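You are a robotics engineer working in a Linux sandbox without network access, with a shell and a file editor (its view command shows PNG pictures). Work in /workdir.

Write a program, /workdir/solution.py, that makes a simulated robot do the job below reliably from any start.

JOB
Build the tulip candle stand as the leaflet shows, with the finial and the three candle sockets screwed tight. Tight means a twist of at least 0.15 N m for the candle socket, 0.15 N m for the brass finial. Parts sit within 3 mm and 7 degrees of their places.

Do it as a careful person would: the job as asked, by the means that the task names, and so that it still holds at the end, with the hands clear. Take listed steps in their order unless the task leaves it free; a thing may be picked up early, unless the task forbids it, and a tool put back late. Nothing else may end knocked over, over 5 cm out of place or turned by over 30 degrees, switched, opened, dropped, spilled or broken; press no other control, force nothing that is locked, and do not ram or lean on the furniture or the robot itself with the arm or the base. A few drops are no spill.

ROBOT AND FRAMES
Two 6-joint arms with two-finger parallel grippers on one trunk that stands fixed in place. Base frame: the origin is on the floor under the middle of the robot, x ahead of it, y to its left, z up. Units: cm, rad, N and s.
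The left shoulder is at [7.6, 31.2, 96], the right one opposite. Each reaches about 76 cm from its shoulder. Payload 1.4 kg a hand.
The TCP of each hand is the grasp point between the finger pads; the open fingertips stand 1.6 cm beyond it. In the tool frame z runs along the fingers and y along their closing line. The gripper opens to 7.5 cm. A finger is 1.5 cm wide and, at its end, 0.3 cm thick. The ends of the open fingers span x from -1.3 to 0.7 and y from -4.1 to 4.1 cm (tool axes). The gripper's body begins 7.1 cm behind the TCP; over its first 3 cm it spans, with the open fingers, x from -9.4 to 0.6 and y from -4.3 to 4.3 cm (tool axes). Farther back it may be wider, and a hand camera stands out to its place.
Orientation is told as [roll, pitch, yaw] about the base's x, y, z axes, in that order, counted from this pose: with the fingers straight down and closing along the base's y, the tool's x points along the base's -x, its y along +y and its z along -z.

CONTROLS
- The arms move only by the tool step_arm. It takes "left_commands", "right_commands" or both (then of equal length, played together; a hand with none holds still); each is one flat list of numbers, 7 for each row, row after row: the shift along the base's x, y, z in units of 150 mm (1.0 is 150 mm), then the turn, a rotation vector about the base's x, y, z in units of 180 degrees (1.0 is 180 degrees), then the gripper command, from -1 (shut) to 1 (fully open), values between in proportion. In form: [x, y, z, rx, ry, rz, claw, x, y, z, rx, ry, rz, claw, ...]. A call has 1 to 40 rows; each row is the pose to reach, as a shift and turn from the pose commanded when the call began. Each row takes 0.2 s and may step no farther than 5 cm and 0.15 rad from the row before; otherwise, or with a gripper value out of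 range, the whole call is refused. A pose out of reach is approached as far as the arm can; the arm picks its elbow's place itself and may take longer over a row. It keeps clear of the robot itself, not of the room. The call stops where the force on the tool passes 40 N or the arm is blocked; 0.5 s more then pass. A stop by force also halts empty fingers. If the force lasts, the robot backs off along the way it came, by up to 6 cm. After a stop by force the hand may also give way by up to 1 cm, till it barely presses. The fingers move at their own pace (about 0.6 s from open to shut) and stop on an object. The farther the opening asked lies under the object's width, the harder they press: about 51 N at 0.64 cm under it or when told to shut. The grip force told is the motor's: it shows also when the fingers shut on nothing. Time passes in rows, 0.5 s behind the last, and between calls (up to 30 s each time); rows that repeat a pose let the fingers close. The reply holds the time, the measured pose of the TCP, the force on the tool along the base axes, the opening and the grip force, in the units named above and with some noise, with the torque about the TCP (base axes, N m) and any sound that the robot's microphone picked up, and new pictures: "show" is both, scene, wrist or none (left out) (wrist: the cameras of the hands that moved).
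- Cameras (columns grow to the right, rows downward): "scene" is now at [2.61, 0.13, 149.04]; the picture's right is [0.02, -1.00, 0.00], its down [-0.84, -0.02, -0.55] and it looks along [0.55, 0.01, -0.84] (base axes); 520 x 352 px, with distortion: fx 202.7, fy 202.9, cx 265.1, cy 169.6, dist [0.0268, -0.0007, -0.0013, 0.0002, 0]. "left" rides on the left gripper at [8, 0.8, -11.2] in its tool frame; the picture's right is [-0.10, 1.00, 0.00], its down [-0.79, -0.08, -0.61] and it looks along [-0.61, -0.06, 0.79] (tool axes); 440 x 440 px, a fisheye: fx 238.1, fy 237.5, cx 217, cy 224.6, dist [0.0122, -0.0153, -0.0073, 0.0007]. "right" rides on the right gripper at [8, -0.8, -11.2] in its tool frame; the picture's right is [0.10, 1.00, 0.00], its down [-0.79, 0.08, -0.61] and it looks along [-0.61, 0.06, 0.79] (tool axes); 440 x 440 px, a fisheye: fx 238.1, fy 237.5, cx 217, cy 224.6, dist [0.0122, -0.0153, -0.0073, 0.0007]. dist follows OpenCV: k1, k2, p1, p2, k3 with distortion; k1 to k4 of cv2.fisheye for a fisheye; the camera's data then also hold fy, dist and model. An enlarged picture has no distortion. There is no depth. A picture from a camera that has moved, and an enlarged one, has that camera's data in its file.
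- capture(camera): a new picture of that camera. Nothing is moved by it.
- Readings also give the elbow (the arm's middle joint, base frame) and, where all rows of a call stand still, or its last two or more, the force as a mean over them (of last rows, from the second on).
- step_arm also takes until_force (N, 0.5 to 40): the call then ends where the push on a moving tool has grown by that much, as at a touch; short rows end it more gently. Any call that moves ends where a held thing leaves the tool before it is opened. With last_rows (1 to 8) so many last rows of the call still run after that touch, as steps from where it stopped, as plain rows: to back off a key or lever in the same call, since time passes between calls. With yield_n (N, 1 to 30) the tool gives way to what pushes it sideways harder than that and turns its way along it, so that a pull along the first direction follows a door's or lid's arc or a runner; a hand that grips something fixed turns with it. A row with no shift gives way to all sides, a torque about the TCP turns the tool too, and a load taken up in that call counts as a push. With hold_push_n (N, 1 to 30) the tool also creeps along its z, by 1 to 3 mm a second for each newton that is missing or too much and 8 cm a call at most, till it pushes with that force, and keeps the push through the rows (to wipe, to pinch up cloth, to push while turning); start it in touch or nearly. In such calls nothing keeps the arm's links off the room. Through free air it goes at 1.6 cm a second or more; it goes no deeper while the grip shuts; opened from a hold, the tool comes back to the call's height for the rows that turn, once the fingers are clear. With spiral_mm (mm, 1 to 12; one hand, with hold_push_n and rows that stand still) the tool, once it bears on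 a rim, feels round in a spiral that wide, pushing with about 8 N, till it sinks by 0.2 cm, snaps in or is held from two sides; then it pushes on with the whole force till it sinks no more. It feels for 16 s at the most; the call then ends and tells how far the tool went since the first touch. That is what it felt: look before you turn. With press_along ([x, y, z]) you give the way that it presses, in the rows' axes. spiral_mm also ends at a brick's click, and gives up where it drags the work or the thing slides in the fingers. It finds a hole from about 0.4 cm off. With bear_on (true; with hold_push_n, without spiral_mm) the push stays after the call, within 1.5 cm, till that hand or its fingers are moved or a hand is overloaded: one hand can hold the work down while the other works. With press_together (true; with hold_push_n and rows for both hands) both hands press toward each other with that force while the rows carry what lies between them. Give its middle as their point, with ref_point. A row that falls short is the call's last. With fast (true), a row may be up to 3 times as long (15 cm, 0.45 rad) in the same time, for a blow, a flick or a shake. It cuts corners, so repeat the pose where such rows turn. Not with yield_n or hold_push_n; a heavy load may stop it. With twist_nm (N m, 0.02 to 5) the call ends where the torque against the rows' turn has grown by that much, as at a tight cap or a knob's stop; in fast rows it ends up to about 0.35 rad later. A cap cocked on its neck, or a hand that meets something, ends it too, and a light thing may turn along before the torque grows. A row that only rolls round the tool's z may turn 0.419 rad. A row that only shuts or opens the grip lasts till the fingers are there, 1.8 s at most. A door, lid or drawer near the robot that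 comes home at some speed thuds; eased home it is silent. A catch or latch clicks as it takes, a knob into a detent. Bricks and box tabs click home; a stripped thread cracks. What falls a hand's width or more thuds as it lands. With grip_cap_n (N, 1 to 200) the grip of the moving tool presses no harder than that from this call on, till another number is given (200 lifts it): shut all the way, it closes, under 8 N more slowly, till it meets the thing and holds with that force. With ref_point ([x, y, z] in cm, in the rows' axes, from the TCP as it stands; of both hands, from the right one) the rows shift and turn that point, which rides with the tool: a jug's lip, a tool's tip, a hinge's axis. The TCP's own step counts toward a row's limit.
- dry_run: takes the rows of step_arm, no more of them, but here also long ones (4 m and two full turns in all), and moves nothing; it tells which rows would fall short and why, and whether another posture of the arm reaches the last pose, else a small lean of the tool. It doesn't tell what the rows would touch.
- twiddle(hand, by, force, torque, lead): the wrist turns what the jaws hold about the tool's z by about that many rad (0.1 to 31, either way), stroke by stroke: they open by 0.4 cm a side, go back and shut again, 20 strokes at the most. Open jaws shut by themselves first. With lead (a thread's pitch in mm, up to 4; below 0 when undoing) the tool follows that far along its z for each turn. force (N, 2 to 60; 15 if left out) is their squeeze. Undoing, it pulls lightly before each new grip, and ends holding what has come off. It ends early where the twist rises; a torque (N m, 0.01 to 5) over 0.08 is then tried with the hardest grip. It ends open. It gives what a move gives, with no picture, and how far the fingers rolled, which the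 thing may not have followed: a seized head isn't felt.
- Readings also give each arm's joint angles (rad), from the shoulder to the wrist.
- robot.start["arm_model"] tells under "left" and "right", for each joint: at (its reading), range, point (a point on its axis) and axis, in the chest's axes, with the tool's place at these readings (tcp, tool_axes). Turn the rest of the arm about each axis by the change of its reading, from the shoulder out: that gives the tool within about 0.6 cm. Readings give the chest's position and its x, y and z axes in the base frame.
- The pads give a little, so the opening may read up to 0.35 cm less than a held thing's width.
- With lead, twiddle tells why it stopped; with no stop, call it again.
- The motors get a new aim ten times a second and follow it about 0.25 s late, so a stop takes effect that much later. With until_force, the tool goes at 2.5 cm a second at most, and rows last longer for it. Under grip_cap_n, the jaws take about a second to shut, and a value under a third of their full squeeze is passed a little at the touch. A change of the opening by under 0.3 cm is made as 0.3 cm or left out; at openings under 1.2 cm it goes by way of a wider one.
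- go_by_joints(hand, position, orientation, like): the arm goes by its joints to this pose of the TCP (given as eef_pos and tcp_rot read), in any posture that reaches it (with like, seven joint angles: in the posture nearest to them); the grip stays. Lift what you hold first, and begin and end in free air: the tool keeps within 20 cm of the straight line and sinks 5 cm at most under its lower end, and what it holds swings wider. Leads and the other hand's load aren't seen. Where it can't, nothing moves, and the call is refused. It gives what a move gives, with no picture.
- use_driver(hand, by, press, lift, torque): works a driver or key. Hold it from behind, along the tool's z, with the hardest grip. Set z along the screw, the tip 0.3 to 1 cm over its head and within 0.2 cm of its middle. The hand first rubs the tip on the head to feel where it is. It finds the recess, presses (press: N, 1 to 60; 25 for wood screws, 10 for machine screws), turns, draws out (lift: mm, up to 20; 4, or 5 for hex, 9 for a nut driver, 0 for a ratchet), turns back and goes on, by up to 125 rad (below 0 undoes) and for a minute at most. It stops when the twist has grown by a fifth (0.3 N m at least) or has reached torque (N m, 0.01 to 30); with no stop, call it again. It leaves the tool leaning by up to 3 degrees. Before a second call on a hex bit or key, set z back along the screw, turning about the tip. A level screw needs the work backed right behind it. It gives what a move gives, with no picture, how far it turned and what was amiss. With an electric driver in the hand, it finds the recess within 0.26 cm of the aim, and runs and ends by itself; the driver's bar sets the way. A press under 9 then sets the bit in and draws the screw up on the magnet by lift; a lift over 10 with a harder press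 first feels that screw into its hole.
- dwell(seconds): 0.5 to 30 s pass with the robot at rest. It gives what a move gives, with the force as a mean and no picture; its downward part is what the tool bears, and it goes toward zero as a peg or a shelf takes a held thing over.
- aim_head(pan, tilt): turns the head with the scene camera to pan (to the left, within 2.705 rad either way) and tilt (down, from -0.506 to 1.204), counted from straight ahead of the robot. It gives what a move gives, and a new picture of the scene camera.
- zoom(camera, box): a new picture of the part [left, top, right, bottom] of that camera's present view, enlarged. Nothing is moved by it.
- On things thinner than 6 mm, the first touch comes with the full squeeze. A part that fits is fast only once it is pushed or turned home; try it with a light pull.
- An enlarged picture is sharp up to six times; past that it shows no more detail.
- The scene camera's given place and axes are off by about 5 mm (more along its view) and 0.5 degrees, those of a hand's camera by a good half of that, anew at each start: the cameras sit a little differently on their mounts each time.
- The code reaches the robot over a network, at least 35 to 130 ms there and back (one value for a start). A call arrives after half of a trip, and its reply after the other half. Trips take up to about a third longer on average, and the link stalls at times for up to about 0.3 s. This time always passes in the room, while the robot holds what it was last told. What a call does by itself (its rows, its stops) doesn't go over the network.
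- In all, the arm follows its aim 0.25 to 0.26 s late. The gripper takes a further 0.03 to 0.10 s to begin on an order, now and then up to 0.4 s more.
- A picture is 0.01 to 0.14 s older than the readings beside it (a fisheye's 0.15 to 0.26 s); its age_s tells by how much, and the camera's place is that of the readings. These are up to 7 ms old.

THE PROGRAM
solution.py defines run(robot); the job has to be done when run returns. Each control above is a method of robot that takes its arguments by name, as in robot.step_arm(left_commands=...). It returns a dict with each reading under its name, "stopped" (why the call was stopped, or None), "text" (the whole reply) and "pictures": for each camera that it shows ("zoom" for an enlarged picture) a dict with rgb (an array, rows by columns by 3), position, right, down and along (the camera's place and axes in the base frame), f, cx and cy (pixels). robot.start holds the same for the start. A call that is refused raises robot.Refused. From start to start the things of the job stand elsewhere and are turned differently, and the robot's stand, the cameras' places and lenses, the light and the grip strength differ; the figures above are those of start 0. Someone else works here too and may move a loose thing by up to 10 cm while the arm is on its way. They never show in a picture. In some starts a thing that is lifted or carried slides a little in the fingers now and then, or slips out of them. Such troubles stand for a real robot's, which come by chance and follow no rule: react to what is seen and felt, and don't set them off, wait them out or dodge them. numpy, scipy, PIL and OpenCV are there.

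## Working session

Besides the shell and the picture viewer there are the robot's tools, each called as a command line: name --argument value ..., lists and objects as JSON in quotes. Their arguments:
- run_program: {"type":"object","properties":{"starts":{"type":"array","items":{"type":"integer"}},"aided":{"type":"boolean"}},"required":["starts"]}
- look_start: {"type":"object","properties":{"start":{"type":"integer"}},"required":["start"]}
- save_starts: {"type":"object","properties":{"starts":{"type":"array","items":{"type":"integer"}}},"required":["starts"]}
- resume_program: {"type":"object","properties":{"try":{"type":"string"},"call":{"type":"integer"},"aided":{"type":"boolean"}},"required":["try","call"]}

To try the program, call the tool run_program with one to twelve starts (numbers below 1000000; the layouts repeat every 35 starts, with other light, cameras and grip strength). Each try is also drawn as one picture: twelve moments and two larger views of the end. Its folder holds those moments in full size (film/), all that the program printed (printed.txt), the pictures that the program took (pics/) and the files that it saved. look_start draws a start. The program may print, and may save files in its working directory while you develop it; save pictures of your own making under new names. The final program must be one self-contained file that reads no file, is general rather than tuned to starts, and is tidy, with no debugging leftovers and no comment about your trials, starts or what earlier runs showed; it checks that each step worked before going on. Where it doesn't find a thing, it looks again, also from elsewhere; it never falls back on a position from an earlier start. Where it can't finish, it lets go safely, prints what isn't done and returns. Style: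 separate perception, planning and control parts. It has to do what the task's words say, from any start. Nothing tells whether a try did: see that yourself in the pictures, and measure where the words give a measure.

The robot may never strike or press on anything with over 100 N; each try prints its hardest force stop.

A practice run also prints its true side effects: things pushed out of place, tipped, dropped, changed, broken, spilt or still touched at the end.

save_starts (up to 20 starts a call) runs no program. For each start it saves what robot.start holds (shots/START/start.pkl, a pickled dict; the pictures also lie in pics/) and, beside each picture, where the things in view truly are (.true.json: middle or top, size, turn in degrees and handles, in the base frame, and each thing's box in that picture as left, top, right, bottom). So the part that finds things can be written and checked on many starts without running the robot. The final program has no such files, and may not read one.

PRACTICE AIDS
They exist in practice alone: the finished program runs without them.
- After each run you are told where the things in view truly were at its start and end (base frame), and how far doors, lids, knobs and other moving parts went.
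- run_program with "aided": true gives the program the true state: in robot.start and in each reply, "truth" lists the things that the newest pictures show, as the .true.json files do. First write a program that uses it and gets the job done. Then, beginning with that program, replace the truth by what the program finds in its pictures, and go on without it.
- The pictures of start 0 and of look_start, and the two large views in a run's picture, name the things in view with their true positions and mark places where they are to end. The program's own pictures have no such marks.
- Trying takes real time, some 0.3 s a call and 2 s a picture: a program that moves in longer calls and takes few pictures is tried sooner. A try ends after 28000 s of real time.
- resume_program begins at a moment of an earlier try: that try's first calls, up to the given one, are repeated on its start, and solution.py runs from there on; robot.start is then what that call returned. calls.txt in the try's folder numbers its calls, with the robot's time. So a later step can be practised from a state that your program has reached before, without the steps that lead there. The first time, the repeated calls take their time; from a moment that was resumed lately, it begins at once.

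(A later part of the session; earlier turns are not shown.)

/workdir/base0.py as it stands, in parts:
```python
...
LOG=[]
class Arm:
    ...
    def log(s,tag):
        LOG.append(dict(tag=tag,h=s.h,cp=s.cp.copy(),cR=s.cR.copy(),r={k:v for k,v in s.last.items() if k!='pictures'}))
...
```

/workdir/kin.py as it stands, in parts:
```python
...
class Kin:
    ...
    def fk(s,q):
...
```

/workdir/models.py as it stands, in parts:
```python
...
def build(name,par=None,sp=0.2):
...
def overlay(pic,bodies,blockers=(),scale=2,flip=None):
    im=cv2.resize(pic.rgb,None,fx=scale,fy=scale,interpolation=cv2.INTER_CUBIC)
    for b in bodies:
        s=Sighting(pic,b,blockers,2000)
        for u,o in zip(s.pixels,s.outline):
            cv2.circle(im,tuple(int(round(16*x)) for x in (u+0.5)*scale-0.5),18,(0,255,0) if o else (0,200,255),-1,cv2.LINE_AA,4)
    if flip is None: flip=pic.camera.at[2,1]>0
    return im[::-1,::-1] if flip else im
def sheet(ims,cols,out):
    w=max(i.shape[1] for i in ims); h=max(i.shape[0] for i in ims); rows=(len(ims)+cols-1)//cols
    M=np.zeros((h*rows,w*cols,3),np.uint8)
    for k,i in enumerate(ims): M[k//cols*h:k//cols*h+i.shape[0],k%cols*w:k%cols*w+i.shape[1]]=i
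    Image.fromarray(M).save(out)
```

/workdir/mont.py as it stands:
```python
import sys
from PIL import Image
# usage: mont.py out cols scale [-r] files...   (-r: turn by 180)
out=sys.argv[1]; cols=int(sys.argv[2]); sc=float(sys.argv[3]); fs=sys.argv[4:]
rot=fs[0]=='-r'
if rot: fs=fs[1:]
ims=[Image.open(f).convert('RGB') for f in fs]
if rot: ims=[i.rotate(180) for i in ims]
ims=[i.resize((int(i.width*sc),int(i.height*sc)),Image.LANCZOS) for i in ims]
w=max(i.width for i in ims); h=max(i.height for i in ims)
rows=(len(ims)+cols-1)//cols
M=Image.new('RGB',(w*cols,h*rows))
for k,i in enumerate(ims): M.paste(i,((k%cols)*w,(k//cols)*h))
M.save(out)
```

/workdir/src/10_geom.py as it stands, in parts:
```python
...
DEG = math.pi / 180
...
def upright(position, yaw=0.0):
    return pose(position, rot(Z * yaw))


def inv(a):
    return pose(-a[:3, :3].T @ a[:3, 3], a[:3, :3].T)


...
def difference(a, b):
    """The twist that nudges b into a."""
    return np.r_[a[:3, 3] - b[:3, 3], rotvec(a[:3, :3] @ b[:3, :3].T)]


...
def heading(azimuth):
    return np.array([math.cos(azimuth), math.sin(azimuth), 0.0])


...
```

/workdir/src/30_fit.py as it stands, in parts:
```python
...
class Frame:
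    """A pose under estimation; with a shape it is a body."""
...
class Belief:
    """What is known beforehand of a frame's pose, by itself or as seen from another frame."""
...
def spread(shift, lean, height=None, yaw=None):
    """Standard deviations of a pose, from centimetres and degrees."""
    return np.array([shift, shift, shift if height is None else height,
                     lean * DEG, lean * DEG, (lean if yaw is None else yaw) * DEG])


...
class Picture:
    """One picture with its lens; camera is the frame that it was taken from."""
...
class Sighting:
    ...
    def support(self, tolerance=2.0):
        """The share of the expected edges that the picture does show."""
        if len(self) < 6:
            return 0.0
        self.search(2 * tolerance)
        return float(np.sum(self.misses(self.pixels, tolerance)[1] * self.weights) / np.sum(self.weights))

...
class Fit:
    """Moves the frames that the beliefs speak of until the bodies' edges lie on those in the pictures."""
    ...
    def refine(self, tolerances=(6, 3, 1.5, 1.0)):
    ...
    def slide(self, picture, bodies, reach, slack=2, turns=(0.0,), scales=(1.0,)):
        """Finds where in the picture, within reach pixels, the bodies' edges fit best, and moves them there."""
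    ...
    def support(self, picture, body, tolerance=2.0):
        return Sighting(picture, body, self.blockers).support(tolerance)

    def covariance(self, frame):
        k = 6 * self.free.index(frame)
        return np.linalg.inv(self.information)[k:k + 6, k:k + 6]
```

```bash
cd /workdir && cat > c1.py <<'E'
from models import *
from kin import tool_R
import sys
out={}
for s in (0,3,5,12):
    V=pickle.load(open(f'runs/007_start{s}/views.pkl','rb')); st=pickle.load(open(f'runs/007_start{s}/start.pkl','rb'))
    f=[t for t in st['truth'] if 'foot' in t['name']][0]; yaw=(f['yaw']+90)*DEG
    foot=Frame(upright(np.r_[f['centre'][:2],74]-0.08*heading(yaw),yaw),build('foot'))
    ims=[];res=[]
    for h,tag,r,p,cp,cR in V:
        pic=Picture(p); c0=pic.camera.at.copy()
        fit=Fit([(pic,foot)],[Belief(pic.camera,spread(0.8,3))])
        fit.slide(pic,[foot],36,turns=np.array([-6,-3,0,3,6])*DEG,scales=(0.94,1,1.06)).refine((5,3,2,1.5,1,1))
        sup=fit.support(pic,foot,1.5); d=difference(pic.camera.at,c0); sd=np.sqrt(np.diag(fit.covariance(pic.camera)))
        res.append(dict(h=h,tag=tag,r=r,c0=c0,c=pic.camera.at,cov=fit.covariance(pic.camera),sup=sup))
        if s in(0,5): print(s,h,tag,'%.2f'%sup,(d*[10,10,10,57.3,57.3,57.3]).round(1),(sd*[10,10,10,57.3,57.3,57.3]).round(2))
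        ims.append(overlay(pic,[foot],scale=0.6))
    out[s]=res
    if s==5: sheet(ims[:13]+ims[22:33],6,'v/a.png')
pickle.dump(out,open('calib.pkl','wb'))
E
time python c1.py
```

```text
0 left wide 0.47 [-0.4 -5.1  2.5  1.8 -1.4  0.7] [1.2  1.21 0.68 0.24 0.29 0.32]
0 left wide 0.46 [ 2.5  0.2  0.6  1.1 -1.8  0.1] [3.31 4.57 2.24 0.34 0.44 1.17]
0 left wide 0.45 [ 0.1 -4.2  1.7  1.8 -1.8  0.2] [2.12 2.25 1.24 0.34 0.39 0.44]
0 left wide 0.41 [-0.9 -2.  -0.3  1.3 -2.   0.1] [1.28 1.57 1.06 0.21 0.34 0.41]
0 left wide 0.41 [-1.5  0.1  2.1  0.6 -2.  -0.5] [1.16 4.59 2.12 0.31 0.44 0.96]
0 left wide 0.36 [-3.6 -2.7  0.9  1.  -1.7 -1.2] [2.2  3.09 2.07 0.35 0.41 0.75]
0 left wide 0.42 [-1.  -7.6  6.2  2.6 -1.3  0.3] [1.22 1.19 0.94 0.29 0.2  0.35]
0 left wide 0.38 [-0.2 -3.4  7.8  3.  -0.8  0.3] [4.12 1.12 1.71 0.36 0.29 0.88]
0 left wide 0.34 [ 0.1 -4.6  3.8  2.1 -1.1 -0.4] [2.87 1.68 1.99 0.44 0.32 0.65]
0 left wide 0.45 [-0.9 -3.4  3.2  1.4 -1.3  1. ] [2.05 2.16 1.33 0.33 0.38 0.42]
0 left wide 0.42 [ 0.9 -1.7 -0.3  1.2 -2.1  0. ] [1.79 5.26 2.56 0.32 0.51 1.01]
0 left wide 0.40 [ 1.4 -2.4  4.3  1.9 -1.1  0. ] [4.05 2.75 2.4  0.42 0.39 0.88]
0 left wide 0.46 [ 0.1  0.7  1.4  0.6 -1.4  1. ] [3.78 5.34 3.53 0.4  0.54 1.02]
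0 left rep 0.48 [-0.8 -6.2  3.   1.7 -1.3  0.5] [1.22 1.28 0.73 0.24 0.29 0.33]
0 left rep 0.46 [-1.1 -6.6  2.4  1.7 -1.5  0.6] [1.28 1.32 0.76 0.25 0.3  0.33]
0 left rep 0.47 [-0.2 -4.4  1.6  1.7 -1.5  0.6] [1.2  1.31 0.72 0.24 0.29 0.35]
0 left rep 0.47 [-1.5 -6.1  2.2  1.6 -1.5  0.5] [1.26 1.34 0.77 0.24 0.3  0.35]
0 left rep 0.48 [ 0.5 -5.1  2.7  1.7 -1.3  0.7] [1.21 1.27 0.74 0.23 0.28 0.34]
0 left rep 0.47 [-1.3 -6.3  1.8  1.7 -1.5  0.5] [1.19 1.27 0.72 0.23 0.29 0.35]
0 left rep 0.48 [-1.4 -6.2  1.7  1.8 -1.5  0.5] [1.2  1.26 0.72 0.23 0.29 0.36]
0 left rep 0.47 [-1.3 -6.2  1.9  1.8 -1.5  0.5] [1.22 1.28 0.73 0.23 0.3  0.35]
0 left rep 0.47 [-0.4 -4.4  1.8  1.7 -1.5  0.6] [1.23 1.32 0.74 0.24 0.3  0.35]
0 right wide 0.44 [-0.  -0.6  0.2 -0.6 -0.8 -0.2] [1.21 1.1  0.82 0.25 0.28 0.31]
0 right wide 0.44 [-1.  -1.5  2.7 -0.7 -0.7 -0.4] [2.83 3.38 2.13 0.37 0.36 0.9 ]
0 right wide 0.41 [-1.6 -0.3 -0.7 -0.4 -1.2 -0.3] [2.16 1.9  1.56 0.35 0.4  0.39]
0 right wide 0.47 [-1.1  2.6  1.8 -0.6 -0.7 -0.1] [1.65 1.37 0.88 0.35 0.22 0.41]
0 right wide 0.50 [ 0.7 -0.4  6.5 -1.2 -0.6  0.2] [5.64 0.93 1.68 0.36 0.24 1.19]
0 right wide 0.41 [-0.4  1.5  2.3 -0.7 -0.7  0.1] [4.36 1.63 1.83 0.42 0.26 0.98]
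0 right wide 0.47 [ 0.2 -0.8 -1.4 -0.9 -0.8 -0.3] [1.22 1.58 0.95 0.21 0.32 0.41]
0 right wide 0.51 [-0.4 -1.  -1.  -0.8 -0.8 -0.2] [0.98 4.78 2.16 0.29 0.45 1.  ]
0 right wide 0.45 [-2.2 -0.5 -2.2 -0.9 -0.7  0.2] [2.25 4.37 2.18 0.32 0.45 0.97]
0 right wide 0.41 [-0.9 -0.8  1.5 -0.6 -0.7 -0. ] [1.93 1.8  1.62 0.31 0.33 0.41]
0 right wide 0.48 [-0.3  0.9  6.  -1.  -0.3 -0.2] [5.51 2.66 2.41 0.42 0.33 1.07]
0 right wide 0.41 [-1.4  0.1  2.5 -1.1 -0.7 -0.2] [1.77 4.33 2.87 0.37 0.49 0.8 ]
0 right wide 0.45 [-1.3 -0.9  7.5 -1.1 -0.3 -0.4] [4.07 4.57 3.09 0.41 0.42 0.93]
0 right rep 0.43 [ 0.  -0.5  0.6 -0.7 -0.9 -0.4] [1.16 1.07 0.91 0.26 0.25 0.32]
0 right rep 0.43 [-0.2 -0.2  0.6 -0.6 -0.9 -0.4] [1.15 1.08 0.91 0.27 0.25 0.31]
0 right rep 0.43 [ 0.1 -0.6 -0.  -0.7 -0.8 -0.3] [1.11 1.07 0.87 0.26 0.24 0.33]
0 right rep 0.42 [-1.4  1.   0.6 -0.7 -0.9 -0.2] [1.11 1.11 0.87 0.25 0.24 0.34]
0 right rep 0.42 [-1.   1.1  0.3 -0.8 -0.8 -0.2] [1.09 1.06 0.87 0.25 0.24 0.33]
0 right rep 0.43 [ 0.1 -0.4  0.7 -0.7 -0.9 -0.4] [1.2  1.14 0.94 0.27 0.25 0.34]
0 right rep 0.42 [-0.2 -0.5  0.2 -0.7 -0.9 -0.3] [1.13 1.1  0.9  0.26 0.24 0.34]
0 right rep 0.42 [ 0.1 -0.3  0.2 -0.8 -0.8 -0.4] [1.14 1.1  0.9  0.28 0.24 0.32]
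0 right rep 0.42 [-0.9  0.8  0.6 -0.7 -0.8 -0.1] [1.11 1.09 0.87 0.26 0.24 0.33]
5 left wide 0.47 [ 1.3  9.6 -1.1  0.6  1.  -1.3] [1.11 1.1  0.84 0.23 0.26 0.31]
5 left wide 0.45 [-3.6  4.6 -1.6  0.9  0.7 -0.5] [2.19 2.97 2.18 0.33 0.4  0.74]
5 left wide 0.47 [ 0.9  8.9  0.3  0.2  1.1 -1.2] [2.02 1.97 1.56 0.35 0.38 0.39]
5 left wide 0.49 [-1.   7.8 -1.5  1.2  1.6 -1. ] [1.28 1.48 0.88 0.2  0.32 0.39]
5 left wide 0.54 [-0.4  4.4 -3.6  1.4  1.2  0.2] [1.17 5.23 2.14 0.25 0.46 1.13]
5 left wide 0.41 [-2.   2.  -1.4  1.1  1.7 -0. ] [2.63 3.65 2.02 0.36 0.43 0.92]
5 left wide 0.50 [ 0.5  4.8 -1.9 -0.2  0.4 -0.9] [1.6  1.12 0.83 0.28 0.2  0.41]
5 left wide 0.44 [-1.4  3.2 -0.8 -0.5  0.3 -0.3] [5.58 1.31 1.99 0.43 0.27 1.19]
5 left wide 0.36 [ 2.4  4.7 -1.4 -0.8  0.2 -0.5] [4.94 2.03 2.37 0.52 0.31 1.07]
5 left wide 0.47 [ 0.6  8.9 -2.3  0.8  0.8 -1.4] [1.88 1.87 1.6  0.33 0.37 0.39]
5 left wide 0.41 [-3.3  3.7 -0.7  0.9  1.   0.1] [1.49 5.4  2.41 0.33 0.47 1.02]
5 left wide 0.43 [-0.6  5.  -0.7 -0.2  0.7 -0.8] [4.08 2.55 2.21 0.41 0.33 0.87]
5 left wide 0.46 [-3.8  3.6 -2.7  1.1  0.5 -0.4] [3.32 4.59 3.76 0.42 0.52 0.87]
5 left rep 0.47 [ 0.8  8.9 -1.3  0.6  0.9 -1.2] [1.07 1.13 0.81 0.22 0.24 0.36]
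5 left rep 0.47 [ 0.9  9.2 -1.2  0.6  1.  -1.3] [1.05 1.08 0.85 0.23 0.25 0.32]
5 left rep 0.47 [ 0.8  9.4 -1.9  0.5  1.  -1.2] [1.   1.05 0.83 0.23 0.24 0.32]
5 left rep 0.48 [-0.   8.2 -1.3  0.5  0.9 -1.6] [1.   1.01 0.89 0.24 0.26 0.28]
5 left rep 0.47 [ 1.2  9.2 -1.2  0.5  0.9 -1.2] [1.09 1.13 0.87 0.24 0.26 0.34]
5 left rep 0.48 [ 0.6  7.8 -1.2  0.7  1.2 -1.6] [0.97 0.99 0.84 0.23 0.26 0.29]
5 left rep 0.49 [-0.   8.6 -2.1  0.5  1.  -1.7] [0.99 1.   0.89 0.24 0.27 0.28]
5 left rep 0.48 [ 0.2  8.  -1.7  0.6  1.  -1.6] [0.96 0.96 0.85 0.23 0.26 0.28]
5 left rep 0.48 [ 1.3  9.1 -1.4  0.6  1.1 -1.3] [1.01 1.05 0.81 0.23 0.24 0.33]
5 right wide 0.41 [-3.   1.2 -1.7  2.1  0.9 -1.3] [1.23 1.36 0.81 0.28 0.32 0.33]
5 right wide 0.36 [-0.3 -1.1  0.6  1.8  1.   0.4] [3.51 4.21 2.41 0.39 0.49 1.15]
5 right wide 0.37 [-3.9 -0.5 -4.1  2.2  0.5 -1.8] [2.29 2.4  1.47 0.38 0.44 0.47]
5 right wide 0.33 [-5.6  1.1 -0.6  1.3  1.8 -1.1] [1.45 1.57 1.28 0.41 0.25 0.4 ]
5 right wide 0.37 [-2.3 -2.2  2.7  1.4  1.2 -0.1] [5.26 0.99 1.97 0.41 0.29 1.09]
5 right wide 0.31 [-1.4 -1.5  0.4  0.4  1.3 -1.4] [4.38 1.56 2.06 0.45 0.33 0.95]
5 right wide 0.40 [ 1.3  0.8 -2.8  2.8 -0.1 -1.6] [1.31 1.82 1.1  0.23 0.37 0.47]
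5 right wide 0.43 [ 1.1 -0.5 -2.9  2.   0.5 -0.8] [1.08 4.74 2.23 0.29 0.49 1.  ]
5 right wide 0.36 [ 1.   2.  -1.7  1.9  0.2 -2. ] [1.8  3.12 2.22 0.32 0.47 0.7 ]
5 right wide 0.38 [-4.8 -0.3  0.2  2.3  1.3  0.2] [2.12 2.33 1.78 0.37 0.39 0.49]
5 right wide 0.37 [ 2.2  3.7  7.2  0.2  1.6 -0.2] [5.06 2.5  2.58 0.43 0.41 0.98]
5 right wide 0.41 [ 0.3 -1.4 -0.7  1.5  1.  -0.7] [2.36 5.93 3.46 0.41 0.62 1.12]
5 right wide 0.40 [ 0.9 -0.   0.9  1.2  0.6  1.7] [4.32 4.82 3.63 0.44 0.57 0.99]
5 right rep 0.37 [-3.2 -0.9 -1.4  2.4  1.1 -0.7] [1.38 1.63 1.06 0.31 0.32 0.46]
5 right rep 0.37 [-3.7 -1.  -2.1  2.5  0.9 -0.7] [1.45 1.74 1.08 0.32 0.34 0.49]
5 right rep 0.36 [-2.6 -0.7 -2.3  2.4  1.2 -0.8] [1.36 1.72 1.05 0.32 0.3  0.5 ]
5 right rep 0.37 [-3.8  0.7 -1.6  2.3  1.1 -0.3] [1.41 1.75 1.05 0.31 0.3  0.52]
5 right rep 0.38 [-4.1  0.9 -2.5  2.4  1.1 -0.4] [1.37 1.71 1.02 0.31 0.31 0.53]
5 right rep 0.37 [-3.3 -0.3 -1.5  2.3  1.1 -0.9] [1.4  1.82 1.05 0.32 0.3  0.52]
5 right rep 0.38 [-2.9 -0.1 -1.7  2.1  1.2 -0.7] [1.45 1.82 1.09 0.33 0.3  0.54]
5 right rep 0.36 [-3.3 -0.2 -2.   2.3  1.1 -0.9] [1.41 1.84 1.08 0.34 0.31 0.53]
5 right rep 0.37 [-3.7  0.9 -1.9  2.3  1.1 -0.3] [1.39 1.72 1.05 0.31 0.31 0.53]
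real	0m51.446s
user	0m51.175s
sys	0m0.276s
```

View /workdir/v/a.png

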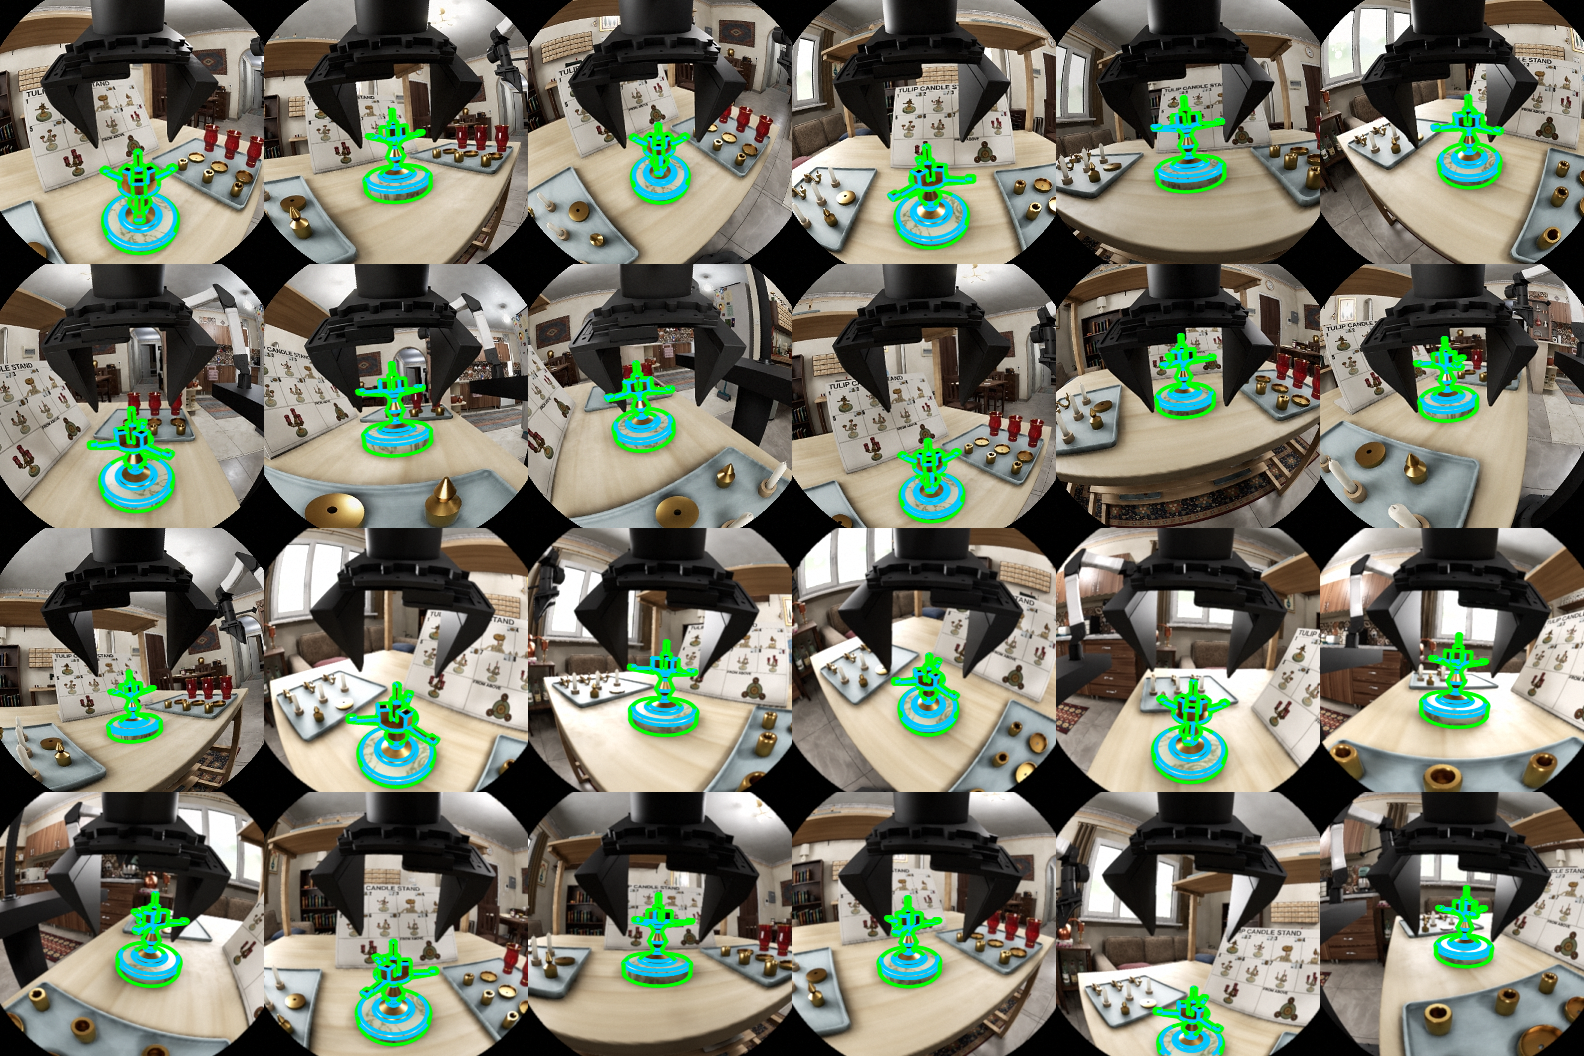

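```bash
cd /workdir && cat > c2.py <<'E'
from models import *
from kin import Kin,tool_R
C=pickle.load(open('calib.pkl','rb'))
def sk(v): return np.cross(np.eye(3),v)
for use in ('off','off+sag','off+sag+back'):
  print(use)
  for s,res in C.items():
    st=pickle.load(open(f'runs/007_start{s}/start.pkl','rb')); LOG=pickle.load(open(f'runs/007_start{s}/log.pkl','rb'))
    f=[t for t in st['truth'] if 'foot' in t['name']][0]; F=np.r_[f['centre'][:2],74]
    for h in ('left','right'):
        K=Kin(st['arm_model'][h]); b=np.zeros(6); qp=None; B={}
        for l in LOG:
            if l['h']!=h: continue
            q=np.array(l['r'][h+'_joint angles'])[[0,1,3,4,5,6]]
            if qp is not None: b=np.clip(b+(q-qp)/0.003,-1,1)
            qp=q; B[l['r']['clock']]=b.copy()
        rows=[];rhs=[];raw=[]
        for v in res:
            if v['h']!=h: continue
            q=np.array(v['r'][h+'_joint angles'])[[0,1,3,4,5,6]]; p,R,J,P=K.fk(q); c=v['c0'][:3,3]
            Jc=np.vstack([np.cross(J[3:].T,c-P).T,J[3:]])
            # gravity torque: masses at elbow, wrist, hand
            ms=[(1,1.0,(P[1]+P[2])/2),(2,1.3,(P[2]+P[3])/2),(3,0.45,P[3]),(4,0.4,P[4]),(5,0.8,p+R@[-3.0,0,-10])]
            g=np.array([sum(m*J[3:,i]@np.cross(x-P[i],[0,0,-9.81])/100 for j,m,x in ms if j>=i) for i in range(6)])
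            M=np.kron(np.eye(2),v['c0'][:3,:3])
            Ft=-np.array([[1,0,0,0,0,0],[0,1,0,0,0,0],np.r_[np.cross(Z,c-F),Z]]).T
            A=np.hstack([Jc,Jc*g*('sag' in use),Jc*B[v['r']['clock']]*('back' in use),M,Ft])
            W=np.linalg.cholesky(np.linalg.inv(v['cov']*0.2+np.diag([.02,.02,.02,.0005,.0005,.0005])**2)).T
            d=difference(v['c'],v['c0']); rows.append(W@A); rhs.append(W@d); raw.append((A,d,F+[0,0,13]-c))
        sd=np.r_[[.03]*6,[.003]*3,[.01]*3,[.005]*6,[.3]*3,[.006]*3,.06,.06,.01]
        A=np.vstack(rows+[np.diag(1/sd)]); y=np.concatenate(rhs+[np.zeros(len(sd))])
        x=np.linalg.lstsq(A,y,rcond=None)[0]
        E=np.array([np.r_[(e:=d-a@x)[:3]+np.cross(e[3:],l),e[3:]] for a,d,l in raw])
        print(s,h[0],'chi %.2f'%np.sqrt(np.mean((A@x-y)**2)),'rms',(np.sqrt((E**2).mean(0))*[10,10,10,57,57,57]).round(2),end=' ')
        print(*(['\n   off',(x[:6]*1e3).round(),'sag',(x[6:12]*1e3).round(1),'back',(x[12:18]*1e3).round(1),'mount',(x[18:24]*[10,10,10,57,57,57]).round(1)] if 'back' in use else []))
E
python c2.py
```

```text
off
0 l chi 1.92 rms [0.69 1.   0.56 0.22 0.21 0.3 ] 
0 r chi 2.01 rms [0.87 0.91 0.6  0.34 0.2  0.18] 
3 l chi 2.64 rms [0.9  1.08 0.66 0.22 0.41 0.49] 
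3 r chi 3.21 rms [0.96 1.13 0.81 0.47 0.34 0.62] 
5 l chi 1.99 rms [0.78 0.96 0.6  0.16 0.18 0.5 ] 
5 r chi 2.87 rms [1.31 1.78 0.78 0.62 0.33 0.49] 
12 l chi 2.52 rms [0.89 1.03 0.57 0.47 0.41 0.61] 
12 r chi 2.12 rms [0.84 1.   0.61 0.27 0.18 0.25] 
off+sag
0 l chi 1.77 rms [0.67 0.99 0.42 0.2  0.2  0.3 ] 
0 r chi 1.92 rms [0.87 0.83 0.48 0.34 0.22 0.18] 
3 l chi 2.22 rms [0.81 0.97 0.66 0.28 0.45 0.48] 
3 r chi 2.83 rms [1.27 1.19 0.64 0.37 0.45 0.6 ] 
5 l chi 1.82 rms [0.83 0.88 0.51 0.18 0.14 0.5 ] 
5 r chi 2.77 rms [1.29 1.61 0.83 0.63 0.34 0.5 ] 
12 l chi 2.36 rms [0.87 0.95 0.42 0.49 0.39 0.6 ] 
12 r chi 1.96 rms [0.91 0.97 0.5  0.24 0.22 0.25] 
off+sag+back
0 l chi 0.95 rms [0.43 0.44 0.35 0.2  0.19 0.29] 
   off [21. -2. -5. -8. 43.  1.] sag [0.  0.3 0.4 2.6 3.4 0. ] back [-2.3 -0.8 -0.1 -0.3 -0.5 -0.9] mount [0.5 2.2 0.5 0.1 0.2 0.2]
0 r chi 1.26 rms [0.59 0.44 0.4  0.33 0.21 0.13] 
   off [ 3.  6. -5. -6.  9. -8.] sag [-0.   0.1  0.6  1.6  2.9  0.4] back [-1.9 -0.7 -0.2 -0.   0.4 -0.3] mount [ 0.2  2.5  0.1 -0.2 -0.4 -0.3]
3 l chi 1.81 rms [0.69 0.68 0.41 0.27 0.44 0.5 ] 
   off [-19.  28. -30.  66.  -9.  36.] sag [ 0.  -0.9  0.1 12.3 -2.4  0.1] back [-2.2 -1.2 -0.3 -0.6 -1.6 -1.6] mount [-1.8 -1.3  7.4 -0.3  0.7  0.4]
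3 r chi 2.47 rms [0.95 0.96 0.67 0.37 0.46 0.59] 
   off [ -8. -33.  24. -44. -50.  62.] sag [-0.   1.6 -0.4  2.7 22.6 -0.7] back [-1.8 -0.4 -0.7 -0.9  0.3 -0.1] mount [ 1.3 -0.7 -3.  -0.  -0.3  0.1]
5 l chi 1.48 rms [0.73 0.69 0.29 0.18 0.15 0.47] 
   off [-13.  -1.   4.  11. -21. -22.] sag [-0.   0.3 -0.1  4.8 -0.8  0.1] back [-0.9 -1.  -0.2 -0.2  1.2  0.3] mount [-0.2 -0.9 -1.5 -0.   0.2  0.1]
5 r chi 2.11 rms [0.87 1.32 0.84 0.62 0.34 0.45] 
   off [-11. -11.   9. -10. -30.  38.] sag [ 0.   0.4  0.3  0.6  5.6 -0.1] back [-2.6 -0.6 -0.3 -0.2  0.4 -0.4] mount [ 1.9 -0.5  1.6 -0.1 -0.3 -0.2]
12 l chi 1.94 rms [0.7  0.75 0.35 0.48 0.38 0.59] 
   off [-22.   8.  -0.   6. -47.   5.] sag [ -0.    0.    0.7   3.5 -11.5  -0.4] back [-2.6 -0.7 -0.1 -0.  -1.4 -1.5] mount [ 0.9 -1.3  2.7 -0.6  0.6  0.3]
12 r chi 1.32 rms [0.49 0.65 0.52 0.23 0.22 0.24] 
   off [  5.  -9.   4. -29. -10.  -7.] sag [ 0.   0.5  0.4 -1.7  5.2  0.2] back [-2.  -0.5 -0.2 -0.2  0.7  0.1] mount [ 1.3  0.3 -2.5 -0.2 -0.2 -0.2]
```

```bash
cd /workdir
cat > t8.py <<'E'
from kin import *
np.set_printoptions(precision=2,suppress=True,linewidth=200)
seen=set()
for s in (0,5):
    for l in pickle.load(open(f'runs/007_start{s}/log.pkl','rb')):
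        r=l['r']; h=l['h']
        x=[t for t in r['text'].split('\n') if not t.startswith(('left','right','chest','head','clock')) or 'allow' not in t and ':' in t and t.split(':')[0] not in r]
        if x and x[0][:40] not in seen: seen.add(x[0][:40]); print(s,h,r['stopped'],x,r[h+'_joint angles'],l['cp'],r[h+'_eef_pos'])
V=pickle.load(open('runs/007_start0/views.pkl','rb')); print({k:v for k,v in V[0][3].items() if k!='rgb'}); print(V[0][2].keys())
E
python t8.py; python mont.py v/a.png 4 0.9 -r runs/005_start0/oth*.png runs/005_start0/own1_0.png runs/005_start0/own-0.2_0.png; ls runs/005_start0
```

```text
{'position': array([35.23, 12.06, 98.17]), 'right': array([0.61, 0.79, 0.05]), 'down': array([ 0.2 , -0.22,  0.96]), 'along': array([ 0.76, -0.58, -0.29]), 'f': 238.1, 'cx': 217.0, 'cy': 224.6, 'fy': 237.5, 'dist': array([ 0.01, -0.02, -0.01,  0.  ]), 'model': 'fisheye', 'age_s': 0.179}
dict_keys(['stopped', 'text', 'clock', 'left_eef_pos', 'left_tcp_rot', 'left_force', 'left_mean force', 'left_wrist_torque', 'left_grip_width', 'left_finger_force', 'left_joint angles', 'left_elbow', 'right_eef_pos', 'right_tcp_rot', 'right_force', 'right_mean force', 'right_wrist_torque', 'right_grip_width', 'right_finger_force', 'right_joint angles', 'right_elbow', "left joints allow a turn about the tool's z of", 'chest position', 'chest axes', 'head pan, tilt', 'truth'])
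calls.txt
film
film.png
log.pkl
oth-0.2.png
oth-0.2_0.png
oth-1.png
oth-1_0.png
oth1.png
oth1_0.png
othb.png
othb_0.png
othc.png
othc_0.png
own-0.2.png
own-0.2_0.png
own-1.png
own-1_0.png
own1.png
own1_0.png
own1_1.png
pics
pics.pkl
printed.txt
sc.png
sc2.png
sc2_0.png
sc_0.png
solution.py
```

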